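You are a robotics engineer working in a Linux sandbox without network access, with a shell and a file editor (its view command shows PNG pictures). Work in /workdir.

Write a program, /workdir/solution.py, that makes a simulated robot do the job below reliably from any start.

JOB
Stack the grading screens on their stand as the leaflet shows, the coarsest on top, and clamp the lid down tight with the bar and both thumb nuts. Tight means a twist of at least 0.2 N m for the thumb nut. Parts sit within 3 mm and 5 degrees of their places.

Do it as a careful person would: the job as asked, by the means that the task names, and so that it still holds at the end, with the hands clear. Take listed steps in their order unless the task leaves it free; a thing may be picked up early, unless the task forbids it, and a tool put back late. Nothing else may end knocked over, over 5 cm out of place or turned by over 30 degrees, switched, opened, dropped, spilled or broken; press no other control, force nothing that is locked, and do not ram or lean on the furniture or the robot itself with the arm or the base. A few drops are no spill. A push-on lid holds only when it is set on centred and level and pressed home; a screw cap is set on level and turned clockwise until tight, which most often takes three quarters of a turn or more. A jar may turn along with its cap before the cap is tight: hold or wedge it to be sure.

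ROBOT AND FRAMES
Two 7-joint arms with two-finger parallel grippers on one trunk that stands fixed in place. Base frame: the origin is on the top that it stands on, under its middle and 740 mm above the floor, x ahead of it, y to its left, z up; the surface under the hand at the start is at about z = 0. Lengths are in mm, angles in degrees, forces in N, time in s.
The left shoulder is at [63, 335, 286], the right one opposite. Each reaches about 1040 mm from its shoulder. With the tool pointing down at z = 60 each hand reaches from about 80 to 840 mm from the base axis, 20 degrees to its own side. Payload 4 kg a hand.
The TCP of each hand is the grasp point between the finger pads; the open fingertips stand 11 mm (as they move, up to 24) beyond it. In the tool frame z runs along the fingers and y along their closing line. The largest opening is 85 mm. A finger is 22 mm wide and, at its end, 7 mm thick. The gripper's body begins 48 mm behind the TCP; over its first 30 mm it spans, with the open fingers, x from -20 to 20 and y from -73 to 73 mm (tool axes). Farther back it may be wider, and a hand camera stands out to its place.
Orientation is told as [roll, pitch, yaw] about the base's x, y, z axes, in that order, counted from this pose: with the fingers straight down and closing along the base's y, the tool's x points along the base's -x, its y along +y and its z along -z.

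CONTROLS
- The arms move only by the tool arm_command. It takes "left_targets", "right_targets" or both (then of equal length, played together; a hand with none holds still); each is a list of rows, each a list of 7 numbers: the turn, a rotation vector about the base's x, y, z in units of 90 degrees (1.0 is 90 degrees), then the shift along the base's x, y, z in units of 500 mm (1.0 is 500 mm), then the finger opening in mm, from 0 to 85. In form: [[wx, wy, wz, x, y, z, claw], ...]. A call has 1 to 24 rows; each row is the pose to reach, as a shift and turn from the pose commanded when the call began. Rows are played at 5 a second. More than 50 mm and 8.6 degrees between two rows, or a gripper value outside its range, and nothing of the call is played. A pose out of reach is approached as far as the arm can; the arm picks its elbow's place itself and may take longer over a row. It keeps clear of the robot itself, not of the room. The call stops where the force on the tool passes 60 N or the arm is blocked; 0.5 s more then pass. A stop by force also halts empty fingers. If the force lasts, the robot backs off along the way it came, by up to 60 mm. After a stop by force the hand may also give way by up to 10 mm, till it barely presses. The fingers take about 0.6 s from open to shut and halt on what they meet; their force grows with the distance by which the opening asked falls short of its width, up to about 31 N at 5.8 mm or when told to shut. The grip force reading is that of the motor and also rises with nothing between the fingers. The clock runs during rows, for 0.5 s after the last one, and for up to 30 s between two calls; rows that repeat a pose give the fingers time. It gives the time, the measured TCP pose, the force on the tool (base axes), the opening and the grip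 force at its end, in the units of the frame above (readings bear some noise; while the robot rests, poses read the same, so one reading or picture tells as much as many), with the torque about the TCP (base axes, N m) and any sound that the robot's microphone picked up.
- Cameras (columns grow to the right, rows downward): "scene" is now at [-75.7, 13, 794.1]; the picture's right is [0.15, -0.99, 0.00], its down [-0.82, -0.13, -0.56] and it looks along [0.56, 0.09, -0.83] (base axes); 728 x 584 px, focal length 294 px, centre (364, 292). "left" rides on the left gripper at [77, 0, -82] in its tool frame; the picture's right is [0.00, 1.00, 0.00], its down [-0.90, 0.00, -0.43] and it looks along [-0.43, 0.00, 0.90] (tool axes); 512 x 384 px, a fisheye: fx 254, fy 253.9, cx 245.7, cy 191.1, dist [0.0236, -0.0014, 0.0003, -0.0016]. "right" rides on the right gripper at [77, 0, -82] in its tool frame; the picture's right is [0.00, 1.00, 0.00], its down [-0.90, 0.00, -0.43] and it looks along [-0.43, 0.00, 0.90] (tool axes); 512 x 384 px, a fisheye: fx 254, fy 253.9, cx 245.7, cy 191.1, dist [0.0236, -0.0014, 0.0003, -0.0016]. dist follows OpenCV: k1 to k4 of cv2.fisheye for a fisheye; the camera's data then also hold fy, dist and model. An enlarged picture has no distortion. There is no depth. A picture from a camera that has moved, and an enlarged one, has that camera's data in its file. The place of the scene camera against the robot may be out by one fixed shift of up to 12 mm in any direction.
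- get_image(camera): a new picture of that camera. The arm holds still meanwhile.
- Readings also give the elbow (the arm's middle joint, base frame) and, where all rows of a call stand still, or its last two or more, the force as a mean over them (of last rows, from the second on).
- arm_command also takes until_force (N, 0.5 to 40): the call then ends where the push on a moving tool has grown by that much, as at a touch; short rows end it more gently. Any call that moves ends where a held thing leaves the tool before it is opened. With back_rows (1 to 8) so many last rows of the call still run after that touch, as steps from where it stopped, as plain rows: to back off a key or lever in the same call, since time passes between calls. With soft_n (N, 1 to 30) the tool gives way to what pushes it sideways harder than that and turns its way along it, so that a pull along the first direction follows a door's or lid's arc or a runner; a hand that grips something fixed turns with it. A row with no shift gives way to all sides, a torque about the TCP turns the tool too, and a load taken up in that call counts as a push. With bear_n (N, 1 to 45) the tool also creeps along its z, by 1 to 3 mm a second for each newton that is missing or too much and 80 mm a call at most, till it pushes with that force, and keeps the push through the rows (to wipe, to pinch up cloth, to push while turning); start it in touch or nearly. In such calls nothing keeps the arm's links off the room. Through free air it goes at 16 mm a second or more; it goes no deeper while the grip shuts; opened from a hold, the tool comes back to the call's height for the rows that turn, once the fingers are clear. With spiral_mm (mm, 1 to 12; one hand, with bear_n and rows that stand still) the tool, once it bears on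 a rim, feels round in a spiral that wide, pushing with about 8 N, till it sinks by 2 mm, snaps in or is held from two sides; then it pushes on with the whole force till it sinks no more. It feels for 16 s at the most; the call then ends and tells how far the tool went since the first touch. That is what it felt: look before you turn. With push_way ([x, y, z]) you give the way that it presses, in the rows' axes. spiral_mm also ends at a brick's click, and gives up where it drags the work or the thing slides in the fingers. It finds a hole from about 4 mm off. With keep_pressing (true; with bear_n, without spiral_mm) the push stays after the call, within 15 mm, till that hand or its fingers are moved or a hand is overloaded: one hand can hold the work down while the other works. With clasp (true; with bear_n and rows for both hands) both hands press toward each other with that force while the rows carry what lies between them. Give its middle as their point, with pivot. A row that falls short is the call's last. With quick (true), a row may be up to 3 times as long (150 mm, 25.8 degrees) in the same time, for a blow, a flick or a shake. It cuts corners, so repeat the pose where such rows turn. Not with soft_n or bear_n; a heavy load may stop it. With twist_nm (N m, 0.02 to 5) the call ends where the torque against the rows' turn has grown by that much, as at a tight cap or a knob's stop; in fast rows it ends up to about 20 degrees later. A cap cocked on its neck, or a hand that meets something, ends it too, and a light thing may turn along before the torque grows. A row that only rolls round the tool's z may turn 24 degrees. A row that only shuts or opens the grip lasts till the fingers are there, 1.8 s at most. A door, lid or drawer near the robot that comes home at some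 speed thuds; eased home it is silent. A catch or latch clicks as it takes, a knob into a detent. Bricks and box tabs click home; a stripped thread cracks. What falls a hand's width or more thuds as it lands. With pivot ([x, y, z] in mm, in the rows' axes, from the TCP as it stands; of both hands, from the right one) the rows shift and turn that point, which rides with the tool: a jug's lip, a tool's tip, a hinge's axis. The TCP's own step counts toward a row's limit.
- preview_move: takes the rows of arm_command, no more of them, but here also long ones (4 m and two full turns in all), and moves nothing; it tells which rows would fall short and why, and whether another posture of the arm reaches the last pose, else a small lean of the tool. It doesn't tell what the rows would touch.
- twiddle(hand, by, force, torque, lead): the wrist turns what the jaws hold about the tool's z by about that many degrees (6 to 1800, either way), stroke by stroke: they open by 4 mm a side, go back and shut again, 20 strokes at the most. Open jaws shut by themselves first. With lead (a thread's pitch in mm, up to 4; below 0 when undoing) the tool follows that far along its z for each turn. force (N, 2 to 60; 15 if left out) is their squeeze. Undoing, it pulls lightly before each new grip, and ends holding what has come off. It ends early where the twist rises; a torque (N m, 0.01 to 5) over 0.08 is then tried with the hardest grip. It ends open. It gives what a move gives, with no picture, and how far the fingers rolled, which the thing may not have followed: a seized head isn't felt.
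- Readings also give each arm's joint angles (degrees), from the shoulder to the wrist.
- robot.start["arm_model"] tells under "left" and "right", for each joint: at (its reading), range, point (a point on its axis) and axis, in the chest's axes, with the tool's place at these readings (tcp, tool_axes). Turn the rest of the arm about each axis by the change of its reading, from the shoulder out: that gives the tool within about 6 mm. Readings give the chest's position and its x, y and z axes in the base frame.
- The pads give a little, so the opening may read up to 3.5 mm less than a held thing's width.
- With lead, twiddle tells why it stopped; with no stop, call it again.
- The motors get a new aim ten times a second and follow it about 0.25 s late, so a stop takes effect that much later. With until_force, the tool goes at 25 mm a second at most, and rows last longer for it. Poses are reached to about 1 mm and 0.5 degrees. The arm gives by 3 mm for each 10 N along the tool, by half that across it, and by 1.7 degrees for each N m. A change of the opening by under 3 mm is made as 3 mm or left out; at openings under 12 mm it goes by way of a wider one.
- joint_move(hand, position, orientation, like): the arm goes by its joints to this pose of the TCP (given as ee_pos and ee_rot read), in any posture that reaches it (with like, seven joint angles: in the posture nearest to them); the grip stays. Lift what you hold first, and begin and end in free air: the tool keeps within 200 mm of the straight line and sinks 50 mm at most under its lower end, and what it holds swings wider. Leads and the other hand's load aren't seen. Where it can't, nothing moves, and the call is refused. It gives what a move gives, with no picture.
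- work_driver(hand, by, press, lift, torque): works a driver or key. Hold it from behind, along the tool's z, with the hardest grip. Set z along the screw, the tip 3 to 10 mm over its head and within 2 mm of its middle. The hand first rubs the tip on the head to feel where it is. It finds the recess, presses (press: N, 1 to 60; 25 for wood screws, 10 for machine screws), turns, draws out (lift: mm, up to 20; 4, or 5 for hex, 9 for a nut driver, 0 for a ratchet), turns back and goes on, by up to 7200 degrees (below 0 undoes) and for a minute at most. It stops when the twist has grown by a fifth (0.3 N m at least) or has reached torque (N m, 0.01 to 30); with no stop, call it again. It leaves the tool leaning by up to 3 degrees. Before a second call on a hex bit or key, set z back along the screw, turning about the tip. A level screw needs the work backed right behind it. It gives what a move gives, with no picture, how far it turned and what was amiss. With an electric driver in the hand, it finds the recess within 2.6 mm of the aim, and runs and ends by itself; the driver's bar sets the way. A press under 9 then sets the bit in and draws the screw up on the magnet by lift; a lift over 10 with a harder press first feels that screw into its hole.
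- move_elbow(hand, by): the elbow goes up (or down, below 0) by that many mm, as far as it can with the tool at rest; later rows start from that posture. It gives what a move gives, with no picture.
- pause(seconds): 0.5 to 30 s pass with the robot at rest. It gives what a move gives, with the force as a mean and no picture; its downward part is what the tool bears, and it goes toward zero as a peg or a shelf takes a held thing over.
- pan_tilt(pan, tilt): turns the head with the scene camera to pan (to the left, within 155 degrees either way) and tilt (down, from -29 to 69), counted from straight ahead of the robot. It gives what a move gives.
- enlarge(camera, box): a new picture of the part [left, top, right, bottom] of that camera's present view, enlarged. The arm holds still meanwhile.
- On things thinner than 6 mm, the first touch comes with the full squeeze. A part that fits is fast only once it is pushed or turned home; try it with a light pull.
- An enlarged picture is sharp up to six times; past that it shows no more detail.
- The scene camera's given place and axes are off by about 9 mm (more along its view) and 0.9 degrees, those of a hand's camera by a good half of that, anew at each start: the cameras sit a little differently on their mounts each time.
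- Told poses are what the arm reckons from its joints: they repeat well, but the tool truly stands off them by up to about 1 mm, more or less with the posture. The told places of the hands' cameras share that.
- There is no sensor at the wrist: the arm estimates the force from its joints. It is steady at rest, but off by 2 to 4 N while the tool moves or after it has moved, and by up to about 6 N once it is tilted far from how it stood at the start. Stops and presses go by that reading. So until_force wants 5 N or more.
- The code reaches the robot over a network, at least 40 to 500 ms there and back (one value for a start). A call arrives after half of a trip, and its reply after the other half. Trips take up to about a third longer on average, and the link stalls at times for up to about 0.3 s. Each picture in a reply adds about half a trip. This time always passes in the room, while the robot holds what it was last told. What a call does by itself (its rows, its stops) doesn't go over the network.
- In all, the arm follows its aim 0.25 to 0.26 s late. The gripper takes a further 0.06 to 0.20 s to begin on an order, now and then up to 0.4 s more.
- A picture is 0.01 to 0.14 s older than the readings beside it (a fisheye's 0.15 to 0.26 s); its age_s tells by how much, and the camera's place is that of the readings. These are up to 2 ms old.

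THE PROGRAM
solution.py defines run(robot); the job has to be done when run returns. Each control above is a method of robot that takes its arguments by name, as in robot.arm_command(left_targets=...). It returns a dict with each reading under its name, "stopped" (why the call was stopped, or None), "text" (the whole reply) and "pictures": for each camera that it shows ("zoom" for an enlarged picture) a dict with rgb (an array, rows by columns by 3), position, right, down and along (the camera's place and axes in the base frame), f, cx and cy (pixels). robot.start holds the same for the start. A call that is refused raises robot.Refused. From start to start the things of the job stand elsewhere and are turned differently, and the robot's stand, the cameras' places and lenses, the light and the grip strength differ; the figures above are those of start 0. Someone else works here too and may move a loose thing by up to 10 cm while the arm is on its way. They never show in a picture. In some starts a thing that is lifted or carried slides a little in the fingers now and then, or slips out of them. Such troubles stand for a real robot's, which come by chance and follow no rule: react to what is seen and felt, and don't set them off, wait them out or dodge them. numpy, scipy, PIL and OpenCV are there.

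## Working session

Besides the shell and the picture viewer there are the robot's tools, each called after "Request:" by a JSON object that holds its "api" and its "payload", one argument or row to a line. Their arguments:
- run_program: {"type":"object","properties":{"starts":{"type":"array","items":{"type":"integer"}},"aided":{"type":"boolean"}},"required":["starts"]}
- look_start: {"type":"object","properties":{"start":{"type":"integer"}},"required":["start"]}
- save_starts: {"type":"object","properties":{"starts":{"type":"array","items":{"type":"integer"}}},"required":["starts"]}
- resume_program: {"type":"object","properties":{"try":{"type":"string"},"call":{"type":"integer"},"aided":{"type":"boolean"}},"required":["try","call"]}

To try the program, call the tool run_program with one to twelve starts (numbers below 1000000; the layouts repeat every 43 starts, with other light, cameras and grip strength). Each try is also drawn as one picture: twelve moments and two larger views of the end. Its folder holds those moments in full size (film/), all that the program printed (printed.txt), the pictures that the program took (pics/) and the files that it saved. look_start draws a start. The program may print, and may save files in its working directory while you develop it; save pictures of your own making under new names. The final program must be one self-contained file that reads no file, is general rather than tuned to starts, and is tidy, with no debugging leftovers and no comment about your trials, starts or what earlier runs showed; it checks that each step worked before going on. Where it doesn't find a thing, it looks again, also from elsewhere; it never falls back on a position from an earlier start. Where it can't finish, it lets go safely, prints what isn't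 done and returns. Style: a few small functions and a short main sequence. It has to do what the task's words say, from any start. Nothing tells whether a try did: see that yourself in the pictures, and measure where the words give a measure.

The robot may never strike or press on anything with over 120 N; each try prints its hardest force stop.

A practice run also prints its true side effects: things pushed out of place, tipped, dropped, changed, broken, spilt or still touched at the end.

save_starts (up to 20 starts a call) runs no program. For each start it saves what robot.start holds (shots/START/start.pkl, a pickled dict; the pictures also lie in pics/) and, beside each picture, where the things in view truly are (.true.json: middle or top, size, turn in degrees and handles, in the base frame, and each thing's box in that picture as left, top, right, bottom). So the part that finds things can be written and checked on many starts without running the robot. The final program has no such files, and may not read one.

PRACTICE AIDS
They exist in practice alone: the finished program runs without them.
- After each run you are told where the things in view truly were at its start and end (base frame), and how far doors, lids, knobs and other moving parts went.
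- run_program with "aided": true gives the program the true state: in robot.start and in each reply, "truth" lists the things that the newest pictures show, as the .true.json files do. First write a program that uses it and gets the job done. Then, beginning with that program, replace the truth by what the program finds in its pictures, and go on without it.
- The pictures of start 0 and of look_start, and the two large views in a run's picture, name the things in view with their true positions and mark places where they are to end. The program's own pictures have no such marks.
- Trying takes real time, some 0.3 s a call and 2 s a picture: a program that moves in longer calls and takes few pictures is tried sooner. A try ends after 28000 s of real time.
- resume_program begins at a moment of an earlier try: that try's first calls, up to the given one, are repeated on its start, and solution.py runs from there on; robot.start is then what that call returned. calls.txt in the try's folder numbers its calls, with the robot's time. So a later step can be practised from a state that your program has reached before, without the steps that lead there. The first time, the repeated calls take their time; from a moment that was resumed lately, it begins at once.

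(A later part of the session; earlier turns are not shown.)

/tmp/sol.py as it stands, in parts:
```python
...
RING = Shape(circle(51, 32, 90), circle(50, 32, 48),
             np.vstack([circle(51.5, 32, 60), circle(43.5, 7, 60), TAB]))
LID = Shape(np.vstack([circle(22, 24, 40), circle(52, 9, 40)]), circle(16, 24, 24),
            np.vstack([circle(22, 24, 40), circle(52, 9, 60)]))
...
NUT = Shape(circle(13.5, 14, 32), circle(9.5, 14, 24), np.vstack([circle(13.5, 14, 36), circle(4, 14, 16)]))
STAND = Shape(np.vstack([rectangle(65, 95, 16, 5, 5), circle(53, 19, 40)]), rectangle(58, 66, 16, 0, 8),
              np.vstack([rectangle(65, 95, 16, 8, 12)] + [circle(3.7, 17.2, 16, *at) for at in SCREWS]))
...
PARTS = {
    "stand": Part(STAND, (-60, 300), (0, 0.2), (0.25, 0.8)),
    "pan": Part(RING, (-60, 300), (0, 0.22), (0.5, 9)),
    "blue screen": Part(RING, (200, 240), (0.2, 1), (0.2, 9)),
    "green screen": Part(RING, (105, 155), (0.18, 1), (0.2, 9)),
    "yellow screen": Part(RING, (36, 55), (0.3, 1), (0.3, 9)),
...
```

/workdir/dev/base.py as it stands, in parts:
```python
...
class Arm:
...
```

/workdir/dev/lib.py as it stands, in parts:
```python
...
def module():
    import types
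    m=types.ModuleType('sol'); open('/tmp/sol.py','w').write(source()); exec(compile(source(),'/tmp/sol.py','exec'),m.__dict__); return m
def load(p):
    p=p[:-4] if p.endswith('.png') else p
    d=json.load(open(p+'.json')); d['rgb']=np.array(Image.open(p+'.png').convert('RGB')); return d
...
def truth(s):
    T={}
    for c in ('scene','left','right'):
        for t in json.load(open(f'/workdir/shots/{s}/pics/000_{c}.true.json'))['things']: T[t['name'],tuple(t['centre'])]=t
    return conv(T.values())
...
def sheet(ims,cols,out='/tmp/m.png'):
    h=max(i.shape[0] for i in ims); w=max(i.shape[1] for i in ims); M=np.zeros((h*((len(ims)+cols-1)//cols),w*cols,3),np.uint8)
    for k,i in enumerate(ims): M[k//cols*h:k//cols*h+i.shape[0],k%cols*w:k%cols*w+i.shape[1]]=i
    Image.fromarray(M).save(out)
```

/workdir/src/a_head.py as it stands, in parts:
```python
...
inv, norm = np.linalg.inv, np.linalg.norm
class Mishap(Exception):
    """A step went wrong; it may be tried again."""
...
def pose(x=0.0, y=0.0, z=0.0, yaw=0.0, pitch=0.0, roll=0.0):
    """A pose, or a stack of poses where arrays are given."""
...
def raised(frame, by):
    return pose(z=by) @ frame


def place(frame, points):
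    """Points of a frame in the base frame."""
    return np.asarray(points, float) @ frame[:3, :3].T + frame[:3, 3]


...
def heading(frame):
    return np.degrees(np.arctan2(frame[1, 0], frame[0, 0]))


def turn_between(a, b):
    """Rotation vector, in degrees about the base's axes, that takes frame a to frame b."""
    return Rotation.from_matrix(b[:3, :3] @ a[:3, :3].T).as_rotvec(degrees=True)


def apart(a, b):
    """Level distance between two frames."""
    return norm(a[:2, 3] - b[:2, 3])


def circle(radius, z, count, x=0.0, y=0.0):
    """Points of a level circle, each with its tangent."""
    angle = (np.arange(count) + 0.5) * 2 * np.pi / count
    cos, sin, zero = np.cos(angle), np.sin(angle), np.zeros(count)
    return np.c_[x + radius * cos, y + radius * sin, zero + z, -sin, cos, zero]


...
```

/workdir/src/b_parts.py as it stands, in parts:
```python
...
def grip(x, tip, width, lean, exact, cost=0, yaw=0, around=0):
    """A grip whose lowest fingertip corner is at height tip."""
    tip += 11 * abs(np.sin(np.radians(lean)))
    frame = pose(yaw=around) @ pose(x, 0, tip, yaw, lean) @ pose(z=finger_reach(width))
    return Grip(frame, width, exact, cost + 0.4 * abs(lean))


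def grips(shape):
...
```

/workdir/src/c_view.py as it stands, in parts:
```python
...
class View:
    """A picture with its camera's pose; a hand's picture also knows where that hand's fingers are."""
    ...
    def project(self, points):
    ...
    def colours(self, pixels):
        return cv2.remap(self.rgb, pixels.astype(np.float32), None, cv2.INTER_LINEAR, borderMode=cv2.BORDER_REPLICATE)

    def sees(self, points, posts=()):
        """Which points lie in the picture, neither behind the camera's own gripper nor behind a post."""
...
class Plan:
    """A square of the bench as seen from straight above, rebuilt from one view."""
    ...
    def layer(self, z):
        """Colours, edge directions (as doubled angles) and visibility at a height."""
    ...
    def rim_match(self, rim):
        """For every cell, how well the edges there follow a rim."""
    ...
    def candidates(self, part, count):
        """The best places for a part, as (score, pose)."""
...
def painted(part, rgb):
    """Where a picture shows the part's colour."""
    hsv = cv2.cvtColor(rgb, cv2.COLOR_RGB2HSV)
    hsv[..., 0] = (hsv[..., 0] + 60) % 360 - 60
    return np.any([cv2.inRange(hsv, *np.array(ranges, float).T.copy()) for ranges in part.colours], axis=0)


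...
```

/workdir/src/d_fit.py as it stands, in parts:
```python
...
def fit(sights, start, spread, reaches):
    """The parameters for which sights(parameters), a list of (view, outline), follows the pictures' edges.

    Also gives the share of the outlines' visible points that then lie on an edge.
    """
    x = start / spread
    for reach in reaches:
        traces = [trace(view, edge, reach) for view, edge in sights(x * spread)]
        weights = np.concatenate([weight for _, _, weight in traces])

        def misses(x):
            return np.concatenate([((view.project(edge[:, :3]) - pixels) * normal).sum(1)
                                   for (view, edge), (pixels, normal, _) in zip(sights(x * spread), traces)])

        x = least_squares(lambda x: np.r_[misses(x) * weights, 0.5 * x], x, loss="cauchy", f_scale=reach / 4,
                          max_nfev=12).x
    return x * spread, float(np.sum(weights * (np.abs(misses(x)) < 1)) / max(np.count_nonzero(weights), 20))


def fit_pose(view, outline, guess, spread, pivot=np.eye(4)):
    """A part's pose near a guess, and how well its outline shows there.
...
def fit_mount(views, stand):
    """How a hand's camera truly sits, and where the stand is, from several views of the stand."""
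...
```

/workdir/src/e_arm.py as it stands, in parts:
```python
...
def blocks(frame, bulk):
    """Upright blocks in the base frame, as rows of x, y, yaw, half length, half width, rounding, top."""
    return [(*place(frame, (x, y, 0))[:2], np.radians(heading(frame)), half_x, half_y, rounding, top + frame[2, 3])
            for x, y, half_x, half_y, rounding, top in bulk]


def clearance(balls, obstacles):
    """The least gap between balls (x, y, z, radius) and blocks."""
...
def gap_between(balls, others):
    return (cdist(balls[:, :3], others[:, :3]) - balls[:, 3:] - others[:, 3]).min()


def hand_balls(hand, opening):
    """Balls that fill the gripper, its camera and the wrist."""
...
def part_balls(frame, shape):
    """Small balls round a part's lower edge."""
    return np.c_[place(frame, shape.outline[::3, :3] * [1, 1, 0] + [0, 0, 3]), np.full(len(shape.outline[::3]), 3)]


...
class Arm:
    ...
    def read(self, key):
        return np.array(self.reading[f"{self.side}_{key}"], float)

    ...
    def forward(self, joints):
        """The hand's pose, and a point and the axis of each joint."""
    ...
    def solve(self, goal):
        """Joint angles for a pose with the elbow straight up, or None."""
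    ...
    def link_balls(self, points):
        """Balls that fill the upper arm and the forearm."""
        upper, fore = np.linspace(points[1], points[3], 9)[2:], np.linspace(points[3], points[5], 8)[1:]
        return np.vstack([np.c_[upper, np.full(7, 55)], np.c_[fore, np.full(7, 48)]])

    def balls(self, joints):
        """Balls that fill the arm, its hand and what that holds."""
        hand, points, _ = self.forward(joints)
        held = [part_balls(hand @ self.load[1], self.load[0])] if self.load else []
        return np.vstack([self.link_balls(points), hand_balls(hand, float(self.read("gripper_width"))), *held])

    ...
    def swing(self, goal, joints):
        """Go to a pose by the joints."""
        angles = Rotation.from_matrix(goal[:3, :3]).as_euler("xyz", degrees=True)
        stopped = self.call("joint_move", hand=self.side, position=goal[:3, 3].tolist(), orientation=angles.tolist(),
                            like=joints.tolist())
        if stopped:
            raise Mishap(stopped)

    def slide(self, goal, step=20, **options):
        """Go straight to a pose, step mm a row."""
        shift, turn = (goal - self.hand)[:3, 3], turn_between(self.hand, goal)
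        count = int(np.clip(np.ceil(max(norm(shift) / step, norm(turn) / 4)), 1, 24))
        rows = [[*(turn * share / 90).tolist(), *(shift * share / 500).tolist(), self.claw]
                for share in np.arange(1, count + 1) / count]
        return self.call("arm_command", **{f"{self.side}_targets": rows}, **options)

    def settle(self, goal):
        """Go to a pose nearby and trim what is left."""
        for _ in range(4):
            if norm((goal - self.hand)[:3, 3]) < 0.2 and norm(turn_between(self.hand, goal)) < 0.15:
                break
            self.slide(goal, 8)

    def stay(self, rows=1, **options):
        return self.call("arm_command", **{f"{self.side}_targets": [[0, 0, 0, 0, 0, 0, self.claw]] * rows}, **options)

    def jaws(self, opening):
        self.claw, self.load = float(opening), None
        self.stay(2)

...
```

```bash
cd /workdir && cat > src/f_bench.py <<'E'

# ---------------------------------------------------------------- what lies where

class Thing:
    """A loose part as last seen."""

    def __init__(self, name, where, score):
        self.name, self.pose, self.score, self.shape = name, where, score, PARTS[name].shape


class Bench:
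    """The stand, the room round it, the parts that are on the stand and the loose ones."""

    def __init__(self, views, shoulders):
        ahead = place(pose(380, -100), mesh(240, 12))
        self.views = [view.balance(ahead) for view in views]
        self.robot = [(-10, 0, 0, 15, 0, 48, 900)] + [(x, y, 0, 0, 0, 54, 345) for x, y, _ in shoulders]
        self.things, self.mounted = [], []
        found = [Plan(view, pose(400, -130), 450, 3).candidates(PARTS["stand"], 1)[0] for view in views]
        score, self.stand = max(found, key=lambda hit: hit[0])
        if score < 0.5:
            raise Mishap("the stand is not in sight")
        behind, before = np.array_split(self.warmth(330), 2, axis=1)
        if np.nanmean(before) > np.nanmean(behind):
            self.stand = self.stand @ pose(yaw=180)
        self.measure_room()

    def warmth(self, half):
        """How much warmer than the bench all is round the stand, in cells of 5 mm: walls and leaflet are."""
        steps = np.arange(-half, half + 1, 5)
        points = place(self.stand, np.dstack([*np.meshgrid(steps, steps), np.zeros((len(steps),) * 2)]))
        total, count = 0, 0
        for view in self.views:
            rgb = view.colours(view.project(points)) + 0.02
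            weight = view.sees(points) * (1 if view.hand is not None else 0.2)
            total, count = total + weight * np.clip(np.log(rgb[..., 0] / rgb[..., 2]), 0, 0.1), count + weight
        return np.where(count > 0, total / np.maximum(count, 1e-6), np.nan)

    def measure_room(self):
        """Find the wall behind the stand, the wall beside it and the leaflet that leans in their corner."""
        warmth, steps = np.nan_to_num(self.warmth(650), nan=0.03), np.arange(-650, 651, 5)

        def border(rows, band, start, end):
            """Where, going from start to end, the bench gives way to something warmer."""
            profile = np.median(rows[(steps >= band[0]) & (steps <= band[1])], axis=0)
            rise = np.convolve(profile, np.r_[np.ones(8), 0, -np.ones(8)], "same") * np.sign(end - start)
            return steps[np.where((steps - start) * (steps - end) <= 0, rise, -1).argmax()]

        back, side = border(warmth, (-330, -60), -250, -550), border(warmth.T, (-130, 230), 300, 600)
        foot = border(warmth, (side - 380, side - 80), -100, back + 60)
        end = border(warmth.T, (foot - 70, foot - 15), -150, side - 250)
        self.limits = back, side, foot, end
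        leaflet = [(foot - setback - 300, end + 500, 300, 500, 0, top) for setback, top in ((0, 95), (60, 185), (120, 275))]
        walls = [(back - 500, 0, 500, 2000, 0, 2000), (0, side + 500, 2000, 500, 0, 2000)]
        next_workplace = [(-600, -1100, 750, 500, 0, 275)]
        self.room = self.robot + blocks(self.stand, walls + leaflet + next_workplace)

    def stack(self, steps):
        return [block for name, seat in steps for block in blocks(self.stand @ seat, PARTS[name].shape.bulk)]

    def loose(self, but=None):
        return [block for thing in self.things if thing is not but for block in blocks(thing.pose, thing.shape.bulk)]

    def fixed(self):
        return self.room + blocks(self.stand, STAND.bulk) + self.stack(self.mounted)

    def balance(self, view):
        back, side, foot, _ = self.limits
        points = mesh(500, 15)
        inside = (points[:, 0] < 330) & (points[:, 0] > np.where(points[:, 1] < -30, back, foot)) & (points[:, 1] < side)
        return view.balance(place(self.stand, points[inside & (norm(points, axis=1) > 110)]))

    def note(self, view, around, half, cell):
        """Take in the loose things that a view shows in a square; gives those that it showed."""
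        posts = [(x, y, rounding + half_y + 6, top) for x, y, _, half_x, half_y, rounding, top
                 in blocks(self.stand, STAND.bulk[1:]) + self.stack(self.mounted) if half_x < 50]
        plan, shown = Plan(view, pose(*around[:2, 3]), half, cell, posts), []
        for name in PARTS:
            if name not in [step[0] for step in STEPS[len(self.mounted):]]:
                continue
            for score, where in plan.candidates(PARTS[name], 4):
                if score > 0.55 and self.could_lie(name, where):
                    shown.append(self.remember(view, Thing(name, where, score), posts))
                    if name != "nut":
                        break
        return shown

    def could_lie(self, name, where):
        """Whether a part can be there at all: on the stand's part of the bench and in no surer thing."""
        order = list(PARTS)
        surer = [block for thing in self.things if order.index(thing.name) < order.index(name) and thing.pose[2, 3] < 5
                 for block in blocks(thing.pose, thing.shape.bulk)]
        x, y, _ = place(inv(self.stand), where[:3, 3])
        ball = np.array([[*where[:2, 3], 0, 25 if PARTS[name].shape in (RING, LID) else 0]])
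        return x < 420 and np.hypot(x, y) < 600 and clearance(ball, self.fixed() + surer) > 0

    def remember(self, view, new, posts):
        for old in self.things:
            if old.name == new.name and (new.name != "nut" or apart(old.pose, new.pose) < 45):
                nearby = apart(old.pose, new.pose) < 45
                if (view.hand is not None if nearby else new.score > old.score - 0.1
                        or view.sees(place(old.pose, old.shape.paint[:, :3]), posts).all()):
                    old.pose, old.score = new.pose, new.score
                return old
        self.things.append(new)
        return new

    def next_of(self, name):
        """The surest loose thing of that name, or None."""
        return max([thing for thing in self.things if thing.name == name], default=None,
                   key=lambda thing: thing.score - apart(thing.pose, self.stand) / 2000)

E
cat > src/g_motion.py <<'E'

# ---------------------------------------------------------------- choosing grips and ways

HOVER, CRUISE, PLAY = 80, 300, 20  # rise over a grip, height for travelling, opening beyond a part's width

# take and put: the hand's poses at the part and where it is to go
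Move = namedtuple("Move", "worth arm grip take put")


def ease(arm, hand, opening, obstacles, rise):
    """How well an arm can work at a pose and rise from it: up to 0, or None where it can't."""
    gap = clearance(hand_balls(hand, opening), obstacles)
    joints = [arm.solve(frame) if gap > 3 else None for frame in (hand, raised(hand, rise))]
    if any(angles is None for angles in joints):
        return None
    gap = min(gap, *(clearance(arm.link_balls(arm.forward(angles)[1]), obstacles) - 10 for angles in joints))
    margin = min(arm.margin(angles) for angles in joints)
    return None if gap < 3 else 1.5 * min(gap - 15, 0) + 0.8 * min(margin - 10, 0)


def best_hand(arm, frames, hold, obstacles, rise, cost=0.0):
    """The best of the hand's poses for a grip on a part at any of these poses, as (worth, pose), or None."""
    best = None
    for order, frame in enumerate(frames):
        if best and best[0] >= -cost * order - 1:
            break
        worth = ease(arm, frame @ hold.frame, hold.width + PLAY, obstacles, rise)
        if worth is not None and (best is None or worth - cost * order > best[0]):
            best = worth - cost * order, frame @ hold.frame
    return best


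def alike(frame, shape, yaw):
    """The poses in which a part looks the same, those nearest to a heading first."""
    return sorted(frame @ pose(yaw=shape.turns), key=lambda option: abs((heading(option) - yaw + 180) % 360 - 180))


def take_option(arm, thing_pose, shape, hold, obstacles):
    return best_hand(arm, alike(thing_pose, shape, heading(arm.hand)), hold, obstacles, HOVER)


def plan_mount(bench, arms, thing, where, seat, obstacles):
    """The best way to take a part from a pose and set it on its seat, or None."""
    at_seat = bench.room + bench.loose(thing) + blocks(bench.stand, STAND.bulk[1:])
    best = None
    for hold, arm in itertools.product(sorted(grips(thing.shape), key=lambda hold: hold.cost), arms):
        if not hold.exact or arm.stand is None or (best and best.worth > -hold.cost - 1):
            continue
        take = take_option(arm, where, thing.shape, hold, obstacles)
        put = take and best_hand(arm, alike(arm.stand @ seat, thing.shape, heading(arm.stand)), hold, at_seat,
                                 STUD_TOP + 35 - seat[2, 3], 0.2)
        if put and (best is None or take[0] + put[0] - hold.cost > best.worth):
            best = Move(take[0] + put[0] - hold.cost, arm, hold, take[1], put[1])
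    return best


def plan_shift(bench, arms, thing, seat):
    """The best way to shift a part to a free spot from which it can be set on its seat, or None."""
    now, later = bench.fixed() + bench.loose(thing), bench.fixed() + bench.loose(thing) + bench.stack(STEPS)
    takes = [(take[0] - hold.cost - 5 * (arm.stand is None), arm, hold, take[1])
             for arm in arms for hold in grips(thing.shape)
             for take in [take_option(arm, thing.pose, thing.shape, hold, now)] if take]
    yaws = range(0, 360, 30)
    spots = [pose(*place(bench.stand, point)[:2]) for point in mesh(360, 40)
             if 170 < norm(point) < 400 and point[0] < 270]
    for worth, arm, hold, take in sorted(takes, key=lambda option: -option[0])[:6]:
        for spot in sorted(spots, key=lambda spot: apart(spot, thing.pose) + apart(spot, bench.stand)):
            if clearance(np.array([[*spot[:3, 3], thing.shape.bulk[0][4] + thing.shape.bulk[0][3]]]), later) < 30:
                continue
            for where in spot @ pose(yaw=yaws):
                put = clearance(part_balls(where, thing.shape), later) > 25 and best_hand(arm, [where], hold, now, HOVER)
                onward = put and put[0] > -4 and plan_mount(bench, arms, thing, where, seat, later)
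                if onward and onward.worth > -12:
                    return Move(worth, arm, hold, take, put[1])
    return None


def sweep(arm, joints):
    """The arm's balls all along a way through these joint angles."""
    return [arm.balls(angles) for start, end in zip(joints, joints[1:])
            for angles in np.linspace(start, end, int(np.max(np.abs(end - start) / [2, 2, 3, 3, 4, 4, 8])) + 2)]


def tucked(swivel, roll):
    """Joint angles with the hand high up and near the shoulder."""
    return np.array([swivel, -3, 0, 95, 0, 88, roll], float)


def lifted(arm, joints):
    """Joint angles with the hand above its place, high enough to travel."""
    hand = arm.forward(joints)[0]
    inward = (arm.shoulder - hand[:3, 3]) * [1, 1, 0]
    options = (arm.solve(pose(*share * inward) @ raised(hand, max(CRUISE - hand[2, 3], 0))) for share in (0, 0.1, 0.2, -0.2))
    return next((angles for angles in options if angles is not None), tucked(joints[0], joints[6]))


def plan_way(bench, arm, goal, others=None):
    """Joint angles to pass on the way to a goal, keeping well clear of everything, and the least gap."""
    start = arm.joints
    up, over = lifted(arm, start), lifted(arm, goal)
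    x, y, _ = bench.stand[:3, 3] - arm.shoulder
    middle = arm.model["axis"][0, 2] * np.degrees(np.arctan2(y, x))
    obstacles, options = bench.fixed() + bench.loose() + [(0, 0, 0, 0, 0, 5000, 0)], []
    for vias in ([], [up], [over], [up, over], [up, tucked(start[0], start[6]), tucked(goal[0], goal[6]), over],
                 [up, tucked(middle, start[6]), tucked(middle, goal[6]), over]):
        swept = sweep(arm, [start, *vias, goal])
        gaps = np.array([min(clearance(balls, obstacles), np.inf if others is None else gap_between(balls, others))
                         for balls in swept])
        cost = (np.maximum(35 - gaps, 0) ** 2).sum() + 1e5 * (gaps < min(gaps[0], 4) - 1).sum() + 5 * len(gaps) + 60 * len(vias)
        options.append((cost, gaps.min() - min(gaps[0] - 1, 0), vias))
        if gaps.min() > 35:
            break
    _, gap, vias = min(options, key=lambda option: option[0])
    return [start, *vias, goal], gap


def follow(arm, way, goal):
    """Go along a way by the joints, in pieces that stay near their straight lines."""
    for start, end in zip(way, way[1:]):
        if np.abs(end - start).max() < 2 and end is not way[-1]:
            continue
        first, middle, last = (arm.forward(angles)[0] for angles in (start, (start + end) / 2, end))
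        if norm((middle - (first + last) / 2)[:3, 3]) > 120 or middle[2, 3] < min(first[2, 3], last[2, 3]) - 35:
            follow(arm, [start, (start + end) / 2], middle)
        arm.swing(goal if end is way[-1] else last, end)


def make_room(bench, idle, busy, swept):
    """Tuck the idle arm away where it is near what the busy one sweeps."""
    if gap_between(idle.balls(idle.joints), swept) > 70:
        return
    obstacles = bench.fixed()

    def worth(joints):
        balls = idle.balls(joints)
        return (min(gap_between(balls, swept), 160) + 5 * min(clearance(balls, obstacles), 35)
                - 0.3 * abs(joints[0] - idle.joints[0]))

    rests = [tucked(swivel, roll) for swivel in range(-160, 161, 10) for roll in (idle.joints[6], 0, 170)]
    for rest in sorted(rests, key=worth, reverse=True)[:12]:
        way, gap = plan_way(bench, idle, rest, busy.balls(busy.joints))
        if gap > 0:
            return follow(idle, way, idle.forward(rest)[0])
    raise Mishap("the other arm can't make room")


def travel(bench, arms, arm, goal, drop=0.0):
    """Bring a hand to a pose through free air, with room to go down from there by drop."""
    joints = arm.solve(goal)
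    if joints is None:
        raise Mishap("out of reach")
    way, gap = plan_way(bench, arm, joints)
    if gap < 0:
        raise Mishap("there is no clear way")
    swept = np.vstack(sweep(arm, way) + [hand_balls(raised(goal, -drop), 85)])
    make_room(bench, arms[arm is arms[0]], arm, swept)
    follow(arm, way, goal)

E
cat > src/h_job.py <<'E'

# ---------------------------------------------------------------- the job

ENTRY = {"bar": 26, "nut": 12}  # how far above its seat a part first meets the stand; 6 for the others


class Job:
    def __init__(self, robot):
        self.robot = robot
        self.arms = [Arm(robot, "left"), Arm(robot, "right")]
        views = [View(robot.start["pictures"]["scene"])] + [arm.view() for arm in self.arms]
        self.bench = Bench(views, [arm.shoulder for arm in self.arms])
        for view in views:
            self.bench.note(view, self.bench.stand, 600, 3)

    def travel(self, arm, goal, drop=0.0):
        travel(self.bench, self.arms, arm, goal, drop)

    def look(self, arm):
        return self.bench.balance(arm.look())

    def calibrate(self, arm):
        """Look at the stand from several sides, to learn its exact place and how the hand's camera sits."""
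        bench, views = self.bench, []
        for spot in (pose(71, 0, 320), pose(0, 0, 245, 90), pose(0, 0, 245, -90), pose(100, 0, 190, 0, 20),
                     pose(50, 0, 90), pose(70, 0, 110, 0, -12)):
            if ease(arm, bench.stand @ spot, 45, bench.fixed() + bench.loose(), 0) is None:
                continue
            if not views:
                arm.jaws(45)
            self.travel(arm, bench.stand @ spot)
            views.append(self.look(arm))
            if len(views) == 1:
                score, stand = Plan(views[0], bench.stand, 170, 2).candidates(PARTS["stand"], 1)[0]
                if score > 0.5:
                    stand = alike(stand, STAND, heading(bench.stand))[0]
                    bench.stand = fit_pose(views[0], PLATE_EDGE, stand, (2, 2, 0, 3, 0, 0))[0]
                bench.measure_room()
        if len(views) < 3:
            return
        arm.mount, arm.stand, support = fit_mount(views, bench.stand)
        log("calibrated", arm.side, len(views), show(arm.mount), show(arm.stand), support)
        bench.stand = pose(*arm.stand[:2, 3], 0, heading(arm.stand))
        bench.views += views[:3]
        bench.measure_room()
        for view in views[2::-1]:
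            bench.note(view, bench.stand, 540, 3)
        log("room", bench.limits)

    def find(self, name, near):
        """A loose thing of that name; where none is known, look for it from the head and then with the hands."""
        bench = self.bench
        if bench.next_of(name) is None:
            view = View(self.robot.get_image(camera="scene")["pictures"]["scene"])
            bench.note(bench.balance(view), bench.stand, 600, 3)
        spots = [place(bench.stand, (x, y, 330)) for x in (-170, 30, 230) for y in (-380, -130, 130, 330)]
        for spot in sorted(spots, key=lambda spot: norm(spot[:2] - near[:2, 3])):
            if bench.next_of(name):
                break
            options = [(best[0] - apart(arm.hand, best[1]) / 200, arm, best[1]) for arm in self.arms for best in [best_hand(
                arm, alike(pose(*spot), NUT, heading(arm.hand)), Grip(pose(60), 40, False, 0), bench.fixed(), 0)] if best]
            if options:
                _, arm, hand = max(options, key=lambda option: option[0])
                self.travel(arm, hand)
                bench.note(self.look(arm), pose(*spot), 330, 2.5)
        if bench.next_of(name) is None:
            raise Mishap(f"no {name} is to be seen")
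        return bench.next_of(name)

    def inspect(self, arm, thing):
        """Measure a thing from just above; forgets it where it isn't there."""
        view = self.look(arm)
        on_bench = thing.pose[2, 3] < 5
        if on_bench and thing not in self.bench.note(view, thing.pose, 220, 2):
            self.bench.things.remove(thing)
            raise Mishap(f"the {thing.name} isn't where it was")
        turn = 3 * (len(thing.shape.turns) < 3)
        spread = (2, 2, 0, turn, 0, 0) if on_bench else (2, 2, 2, turn, 2, 2)
        thing.pose, support = fit_pose(view, thing.shape.outline, thing.pose, spread)
        log("inspect", thing.name, show(thing.pose), thing.score, support)

    def plan(self, thing, seat, shift):
        """How to take a thing next, and whether that is to its seat."""
        bench = self.bench
        move = None if shift else plan_mount(bench, self.arms, thing, thing.pose, seat, bench.fixed() + bench.loose(thing))
        if move is None or move.worth < -18:
            other = plan_shift(bench, self.arms, thing, seat)
            if other and (move is None or other.worth > move.worth + 8):
                return other, False
        if move is None:
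            raise Mishap(f"no hand can take the {thing.name}")
        return move, True

    def take(self, thing, seat, shift=False):
        """Pick a thing up; gives the move that it is held for, and whether that is to its seat."""
        move, to_seat = self.plan(thing, seat, shift)
        for _ in range(4):
            arm = move.arm
            log("take", thing.name, arm.side, to_seat, round(move.worth, 1), show(move.take), show(move.put))
            arm.jaws(move.grip.width + PLAY)
            self.travel(arm, raised(move.take, HOVER), HOVER)
            self.inspect(arm, thing)
            move, to_seat = self.plan(thing, seat, shift)
            above = raised(move.take, HOVER)
            if move.arm is arm and apart(above, arm.hand) < 25 and norm(turn_between(above, arm.hand)) < 20:
                break
        else:
            raise Mishap(f"the {thing.name} could not be made out")
        arm.claw = move.grip.width + PLAY
        arm.slide(above)
        if arm.slide(raised(move.take, 8), 5, until_force=10):
            raise Mishap("the fingers met something")
        arm.settle(raised(move.take, 8))
        if arm.slide(move.take, 4, until_force=10):
            raise Mishap("the fingers met something")
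        arm.jaws(0)
        width = float(arm.read("gripper_width"))
        log("gripped", width, show(inv(move.take) @ arm.hand))
        if abs(width - move.grip.width) > 3.2:
            raise Mishap(f"the fingers missed the {thing.name}")
        arm.load = thing.shape, inv(move.grip.frame), width
        self.bench.things.remove(thing)
        arm.slide(raised(arm.hand, HOVER), 12)
        return move, to_seat

    def measure_hold(self, arm):
        """The held part's pose in the hand, as the camera shows it."""
        shape, held, width = arm.load
        view = self.look(arm)
        turn = 0.3 * (len(shape.turns) < 3)
        pivot = pose(*place(inv(held), (0, 0, -14)))
        where, support = fit_pose(view, shape.outline, arm.hand @ held, (3, 0.7, 2, turn, 3, 0.3), pivot)
        log("hold", show(inv(held) @ inv(arm.hand) @ where), support)
        if support > 0.55:
            arm.load = shape, inv(arm.hand) @ where, width
        return arm.load[1]

    def shift(self, thing, move):
        """Set the held thing down on the bench."""
        arm, where = move.arm, move.put @ inv(move.grip.frame)
        self.travel(arm, raised(move.put, HOVER), HOVER)
        arm.slide(raised(move.put, -1), 4, until_force=7)
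        arm.jaws(move.grip.width + PLAY)
        self.bench.things.append(Thing(thing.name, where, 1))
        arm.slide(raised(arm.hand, HOVER))

    def set_on(self, name, move):
        """Set the held part on its seat, let go and check that it sits."""
        arm, seat = move.arm, move.put @ inv(move.grip.frame)
        entry, rest = ENTRY.get(name, 6), 8 * (name == "nut")
        over = STUD_TOP + 30 - seat[2, 3]
        self.travel(arm, raised(move.put, over), over)
        arm.slide(raised(seat, over) @ inv(self.measure_hold(arm)))
        if arm.slide(raised(seat, entry + 6) @ inv(arm.load[1]), 8, until_force=10):
            raise Mishap(f"the {name} met something on its way down")
        held = self.measure_hold(arm)
        arm.settle(raised(seat, entry + 3) @ inv(held))
        log("aligned", show(inv(seat) @ arm.hand @ held))
        stopped = arm.slide(raised(seat, rest - 2) @ inv(held), 1.5, until_force=7)
        log("down", stopped, show(inv(seat) @ arm.hand @ held), arm.read("force"))
        if (arm.hand @ held - seat)[2, 3] > rest + 2.5:
            arm.stay(2, bear_n=10, spiral_mm=4)
            log("spiral", show(inv(seat) @ arm.hand @ held), arm.reading["text"].splitlines()[0])
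        if name == "nut":
            return self.tighten(arm, seat)
        arm.jaws(move.grip.width + PLAY)
        arm.slide(raised(arm.hand, 60))
        self.check(arm, name, seat)

    def check(self, arm, name, seat):
        """Make sure that a part sits on its seat; else it counts as loose again."""
        shape = PARTS[name].shape
        turn, tilt = 2 * (len(shape.turns) < 3), 2 * (shape is not NUT)
        where, support = fit_pose(self.look(arm), shape.outline, seat, (2, 2, 3, turn, tilt, tilt))
        log("check", name, show(inv(seat) @ where), support)
        if support < 0.5:
            raise Mishap(f"the {name} isn't on the stand")
        if apart(where, seat) > 2.5 or abs((where - seat)[2, 3]) > 2 or norm(turn_between(where, seat)) > 3.5:
            self.bench.things.append(Thing(name, where, 1))
            raise Mishap(f"the {name} doesn't sit right")

    def tighten(self, arm, seat):
        """Turn the nut down until it is tight."""
        arm.load = None
        for _ in range(6):
            stopped = arm.call("twiddle", hand=arm.side, by=900, force=15, torque=0.45, lead=1.25)
            log("twiddle", stopped, arm.reading.get("fingers rolled"), show(inv(seat) @ arm.hand), arm.joints)
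            if stopped:
                break
        arm.jaws(48)
        arm.slide(raised(arm.hand, 40))
        self.check(arm, "nut", pose(*seat[:3, 3], heading(arm.hand)))

    def recover(self):
        """After a mishap, set down what is held and lift the hands."""
        for arm in self.arms:
            if arm.read("gripper_width") < 2 or not arm.load:
                arm.jaws(max(arm.claw, 45))
            if arm.hand[2, 3] < 100:
                arm.slide(raised(arm.hand, HOVER))

    def mount(self, name, seat):
        """Do one step of the leaflet."""
        near = self.bench.stand
        for _ in range(10):
            try:
                thing = self.find(name, near)
                near = thing.pose
                move, to_seat = self.take(thing, seat)
                if not to_seat:
                    self.shift(thing, move)
                    continue
                self.set_on(name, move)
                return self.bench.mounted.append((name, seat))
            except Mishap as mishap:
                log(f"{name}: {mishap}")
                self.recover()
        raise Mishap(f"the {name} is not in place")


def run(robot):
    job = Job(robot)
    for arm in job.arms:
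        job.calibrate(arm)
    for name, seat in STEPS:
        job.mount(name, seat)
    for arm in job.arms:
        arm.slide(raised(arm.hand, max(CRUISE - arm.hand[2, 3], 0)))

E
cat > src/z_debug.py <<'E'

np.set_printoptions(suppress=True, precision=2, linewidth=200)
CLOCK = {"t": 0, "n": 0}


def show(frame):
    r = Rotation.from_matrix(frame[:3, :3]).as_euler("xyz", degrees=True)[::-1]
    return "(" + " ".join(f"{v:.1f}" for v in frame[:3, 3]) + " | " + " ".join(f"{v:.1f}" for v in r) + ")"


def log(*words):
    print(f"[{CLOCK['n']} t{CLOCK['t']:.0f}]", *(f"{w:.2f}" if isinstance(w, float) else w for w in words), flush=True)


class Spy:
    def __init__(self, robot):
        self.robot, self.start, self.Refused, self.record = robot, robot.start, robot.Refused, []

    def __getattr__(self, name):
        def call(**kw):
            CLOCK["n"] += 1
            reply = getattr(self.robot, name)(**kw)
            CLOCK["t"] = reply.get("time", CLOCK["t"])
            self.record.append((CLOCK["n"], name, {k: v for k, v in kw.items() if not k.endswith("targets")},
                                {k: v for k, v in reply.items() if k != "pictures"}))
            if reply.get("stopped") and "as much as was asked" not in reply["stopped"]:
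                log("  STOP", name, reply["stopped"])
            return reply
        return call


real_run = run


def run(robot):
    import pickle, traceback
    spy = Spy(robot)
    try:
        real_run(spy)
    except Exception:
        traceback.print_exc()
        print(traceback.format_exc()[-1500:])
    finally:
        pickle.dump(spy.record, open("record.pkl", "wb"))
E
python - <<'E'
s=open('/workdir/src/a_head.py').read()
s=s.replace('''def circle(''','''def mesh(half, step):
    """Points of a level square grid."""
    steps = np.arange(-half, half + 1, step)
    return np.array([(x, y, 0) for x in steps for y in steps], float)


def circle(''',1)
open('/workdir/src/a_head.py','w').write(s)
s=open('/workdir/src/f_bench.py').read()
s=s.replace("25 if PARTS[name].shape in (RING, LID) else 0","0.5 * PARTS[name].shape.bulk[0][4]")
open('/workdir/src/f_bench.py','w').write(s)
E
cat > dev/offline.py <<'E'
import sys,time; sys.path.insert(0,'/workdir/dev')
from lib import *
m=module()
class Fake:
    class Refused(Exception): pass
    def __init__(s,st): s.start=st
def job(s): return m.Job(Fake(start(s)))
if __name__=='__main__':
  for s in map(int,sys.argv[1:]):
    t=time.time(); j=job(s); b=j.bench; T=truth(s)
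    print(s,'stand',m.show(b.stand),[int(v) for v in b.limits],'%.1fs'%(time.time()-t))
    out=[]
    for n,x,y,a in T:
        if n=='leaflet': continue
        c=[t for t in b.things if t.name==n and np.hypot(*(t.pose[:2,3]-[x,y]))<60]
        if not c: out.append(f'MISSING {n} {x:.0f},{y:.0f}'); continue
        t=c[0]; t.ok=1; per={1:360,2:180}.get(len(t.shape.turns)); da=0 if not per else (m.heading(t.pose)-a+per/2)%per-per/2
        d=np.hypot(*(t.pose[:2,3]-[x,y]))
        if d>20 or abs(da)>10 or t.score<.62: out.append(f'{n} d{d:.0f} a{da:.0f} s{t.score:.2f}')
    out+=[f'FALSE {t.name} {t.pose[:2,3].round()} {t.score:.2f}' for t in b.things if not hasattr(t,'ok')]
    print('    ',' | '.join(out),flush=True)
E
(python dev/offline.py 0 1 2 3 4 5 6 7 8 9 > /tmp/o1 2>&1 &) ; python dev/offline.py 10 11 12 13 14 15 16 17 18 19 > /tmp/o2 2>&1; sleep 3; cat /tmp/o1 /tmp/o2
```

```text
0 stand (334.0 -13.0 0.0 | 180.0 0.0 0.0) [-410, 475, -210, 20] 7.4s
     nut d22 a0 s0.56
1 stand (322.0 11.0 0.0 | 180.0 0.0 0.0) [-415, 505, -225, 40] 7.0s
     nut d19 a0 s0.60 | FALSE nut [ 328. -106.] 0.93
2 stand (541.0 -325.0 0.0 | -138.0 0.0 0.0) [-385, 475, -115, -85] 6.9s
     MISSING pan 760,-384 | MISSING bar 634,-168 | MISSING nut 873,-498
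3 stand (532.0 -325.0 0.0 | -131.0 0.0 0.0) [-410, 485, -195, 45] 7.1s
     bar d6 a-1 s0.57
4 stand (331.0 -7.0 0.0 | 180.0 0.0 0.0) [-410, 470, -210, 25] 6.9s
     
5 stand (325.0 38.0 0.0 | 180.0 0.0 0.0) [-415, 475, -230, 15] 6.9s
     pan d10 a-2 s0.57 | nut d2 a0 s0.58
6 stand (343.0 -7.0 0.0 | 180.0 0.0 0.0) [-410, 480, -185, -70] 6.8s
     MISSING bar 538,44 | MISSING nut 140,57
7 stand (535.0 -319.0 0.0 | -138.0 0.0 0.0) [-375, 480, -200, 20] 6.6s
     pan d7 a-80 s0.55
8 stand (283.0 41.0 0.0 | 180.0 0.0 0.0) [-420, 475, -230, -45] 7.0s
     nut d15 a0 s0.56
9 stand (343.0 -13.0 0.0 | 180.0 0.0 0.0) [-395, 470, -210, 35] 6.8s
     
10 stand (295.0 47.0 0.0 | 180.0 0.0 0.0) [-400, 485, -205, -55] 7.5s
     MISSING bar 510,73 | MISSING nut 311,232
11 stand (334.0 -10.0 0.0 | 180.0 0.0 0.0) [-415, 485, -215, -50] 7.5s
     nut d5 a0 s0.59
12 stand (331.0 -199.0 0.0 | 180.0 0.0 0.0) [-410, 485, -210, -115] 7.2s
     blue screen d19 a18 s0.55 | MISSING nut 157,-561
13 stand (343.0 -10.0 0.0 | 180.0 0.0 0.0) [-400, 485, -205, 20] 7.1s
     lid d8 a0 s0.60 | MISSING nut 410,362
14 stand (337.0 -1.0 0.0 | 180.0 0.0 0.0) [-400, 490, -190, 30] 6.9s
     nut d12 a0 s0.55
15 stand (532.0 -322.0 0.0 | -138.0 0.0 0.0) [-385, 485, -215, 25] 6.8s
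     pan d25 a-21 s0.56
16 stand (328.0 -19.0 0.0 | 180.0 0.0 0.0) [-415, 470, -205, 15] 6.7s
     
17 stand (337.0 8.0 0.0 | 180.0 0.0 0.0) [-395, 495, -205, 50] 6.9s
     yellow screen d20 a4 s0.86 | nut d28 a0 s0.56
18 stand (535.0 -325.0 0.0 | -138.0 0.0 0.0) [-390, 490, -205, 25] 6.7s
     
19 stand (349.0 -19.0 0.0 | 180.0 0.0 0.0) [-395, 475, -210, -150] 6.6s
     blue screen d17 a5 s0.55 | MISSING yellow screen 580,81
```

```bash
cd /workdir && python - <<'E'
s=open('/workdir/src/f_bench.py').read()
a=s.index("            rgb = view.colours(view.project(points)) + 0.02"); b=s.index("        return np.where(count > 0")
s=s[:a]+'''            rgb = view.colours(view.project(points)) + 0.02
            warmth = np.log(rgb[..., 0] / rgb[..., 2])
            plain = cv2.erode(np.uint8((np.abs(warmth) < 0.35) & (rgb[..., 1] > 0.3)), np.ones((3, 3)))
            weight = view.sees(points) * plain * (1 if view.hand is not None else 0.3)
            total, count = total + weight * np.clip(warmth, 0, 0.08), count + weight
'''+s[b:]
s=s.replace("np.nan_to_num(self.warmth(650), nan=0.03)","self.warmth(650)")
a=s.index("            profile = np.median("); b=s.index("            return steps[np.where(")
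s=s[:a]+'''            profile = np.ma.median(np.ma.masked_invalid(rows[(steps >= band[0]) & (steps <= band[1])]), axis=0)
            window = np.linspace(0.3, 1, 20)
            rise = np.convolve(profile.filled(0.04), np.r_[window, 0, -window[::-1]], "same") * np.sign(end - start)
'''+s[b:]
s=s.replace("(foot - 70, foot - 15)","(foot - 110, foot - 10)")
s=s.replace('''        posts = [(x, y, rounding + half_y + 6, top)''','''        posts = [(x, y, rounding + half_y + half / 25, top)''')
s=s.replace('''                if (view.hand is not None if nearby else new.score > old.score - 0.1
                        or view.sees(place(old.pose, old.shape.paint[:, :3]), posts).all()):
''','''                in_sight = view.sees(place(old.pose, old.shape.outline[:, :3]), posts).mean() > 0.9
                if (view.hand is not None or not nearby) and (new.score > old.score - 0.1 or in_sight):
''')
open('/workdir/src/f_bench.py','w').write(s)
E
(python dev/offline.py 0 1 2 3 4 5 6 7 8 9 > /tmp/o1 2>&1 &) ; python dev/offline.py 10 11 12 13 14 15 16 17 18 19 > /tmp/o2 2>&1; sleep 3; cat /tmp/o1 /tmp/o2 | grep -v '^ *$'
```

```text
0 stand (334.0 -13.0 0.0 | 180.0 0.0 0.0) [-410, 470, -205, 20] 7.1s
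     nut d9 a0 s0.60
1 stand (322.0 11.0 0.0 | 180.0 0.0 0.0) [-415, 505, -220, 35] 7.1s
     blue screen d26 a-2 s0.88 | nut d19 a0 s0.60
2 stand (541.0 -325.0 0.0 | -138.0 0.0 0.0) [-385, 475, -210, 5] 7.0s
     pan d28 a-174 s0.65
3 stand (532.0 -325.0 0.0 | -131.0 0.0 0.0) [-410, 480, -195, 45] 7.3s
     MISSING pan 751,-377
4 stand (331.0 -7.0 0.0 | 180.0 0.0 0.0) [-405, 470, -210, 25] 7.3s
5 stand (325.0 38.0 0.0 | 180.0 0.0 0.0) [-415, 475, -230, 20] 6.9s
     nut d2 a0 s0.58
6 stand (343.0 -7.0 0.0 | 180.0 0.0 0.0) [-405, 480, -185, 25] 7.0s
     MISSING nut 140,57
7 stand (535.0 -319.0 0.0 | -138.0 0.0 0.0) [-370, 475, -200, 20] 7.8s
8 stand (283.0 41.0 0.0 | 180.0 0.0 0.0) [-415, 475, -225, -30] 7.6s
     nut d15 a0 s0.56
9 stand (343.0 -13.0 0.0 | 180.0 0.0 0.0) [-395, 470, -210, 35] 7.4s
10 stand (295.0 47.0 0.0 | 180.0 0.0 0.0) [-400, 485, -205, -25] 6.9s
     bar d7 a3 s0.57 | nut d7 a0 s0.56
11 stand (334.0 -10.0 0.0 | 180.0 0.0 0.0) [-415, 485, -215, 30] 7.0s
     nut d5 a0 s0.59
12 stand (331.0 -199.0 0.0 | 180.0 0.0 0.0) [-410, 480, -210, 30] 7.0s
     MISSING nut 157,-561
13 stand (343.0 -10.0 0.0 | 180.0 0.0 0.0) [-400, 485, -200, 30] 7.6s
     MISSING nut 410,362
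14 stand (337.0 -1.0 0.0 | 180.0 0.0 0.0) [-400, 490, -190, 30] 7.2s
     nut d12 a0 s0.55
15 stand (532.0 -322.0 0.0 | -138.0 0.0 0.0) [-385, 480, -215, 20] 7.0s
     pan d25 a-21 s0.56
16 stand (328.0 -19.0 0.0 | 180.0 0.0 0.0) [-415, 470, -205, 10] 7.4s
17 stand (337.0 8.0 0.0 | 180.0 0.0 0.0) [-390, 490, -205, 10] 7.9s
     yellow screen d20 a4 s0.86
18 stand (535.0 -325.0 0.0 | -138.0 0.0 0.0) [-390, 485, -200, 20] 7.6s
19 stand (349.0 -19.0 0.0 | 180.0 0.0 0.0) [-395, 475, -205, -150] 7.6s
     blue screen d17 a5 s0.55 | MISSING yellow screen 580,81
```

```bash
cd /workdir && cat > /tmp/t5.py <<'E'
import sys; sys.path.insert(0,'/workdir/dev')
from offline import *
import cv2
ims=[]
for s,n,at in ((19,None,None),(6,'nut',(140,57)),(13,'nut',(410,362)),(14,'nut',(319,-158)),(3,'pan',(751,-377))):
    j=job(s); b=j.bench
    if n is None:
        w=b.warmth(650); im=cv2.applyColorMap(np.uint8(np.nan_to_num(w)*3000),cv2.COLORMAP_JET)[...,::-1].copy(); im[np.isnan(w)]=0; ims+=[im.transpose(1,0,2),np.zeros((1,1,3)),np.zeros((1,1,3))]; continue
    for v in b.views:
        p=m.Plan(v,m.pose(*at),90,3); c=p.candidates(m.PARTS[n],1)[0]; sh=m.PARTS[n].shape
        rgb,e,seen=p.layer(sh.paint[0,2]); pm=m.painted(m.PARTS[n],rgb)
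        print(s,round(c[0],2),m.show(c[1]),'rim',p.rim_match(sh.rim).max().round(2),b.could_lie(n,c[1]))
        ims.append(cv2.resize(np.hstack([np.uint8(np.clip(rgb*140,0,255)*(.4+.6*seen[...,None])),np.uint8(np.dstack([pm]*3)*255)]),None,fx=4,fy=4,interpolation=cv2.INTER_NEAREST))
sheet(ims,3)
E
python /tmp/t5.py
```

```text
6 0.29 (137.0 63.0 0.0 | 0.0 0.0 0.0) rim 0.95 True
6 0.0 (50.0 -33.0 0.0 | 0.0 0.0 0.0) rim 0.0 True
6 0.46 (140.0 48.0 0.0 | 0.0 0.0 0.0) rim 0.76 True
13 0.36 (410.0 356.0 0.0 | 0.0 0.0 0.0) rim 0.77 True
13 0.38 (407.0 347.0 0.0 | 0.0 0.0 0.0) rim 0.73 True
13 0.59 (404.0 344.0 0.0 | 0.0 0.0 0.0) rim 0.79 True
14 0.87 (313.0 -164.0 0.0 | 0.0 0.0 0.0) rim 0.87 True
14 0.69 (322.0 -161.0 0.0 | 0.0 0.0 0.0) rim 0.74 True
14 0.91 (310.0 -152.0 0.0 | 0.0 0.0 0.0) rim 0.91 True
3 0.65 (769.0 -374.0 0.0 | -126.0 0.0 0.0) rim 0.65 True
3 0.3 (715.0 -401.0 0.0 | 112.0 0.0 0.0) rim 0.42 True
3 0.29 (754.0 -368.0 0.0 | -122.0 0.0 0.0) rim 0.42 True
```

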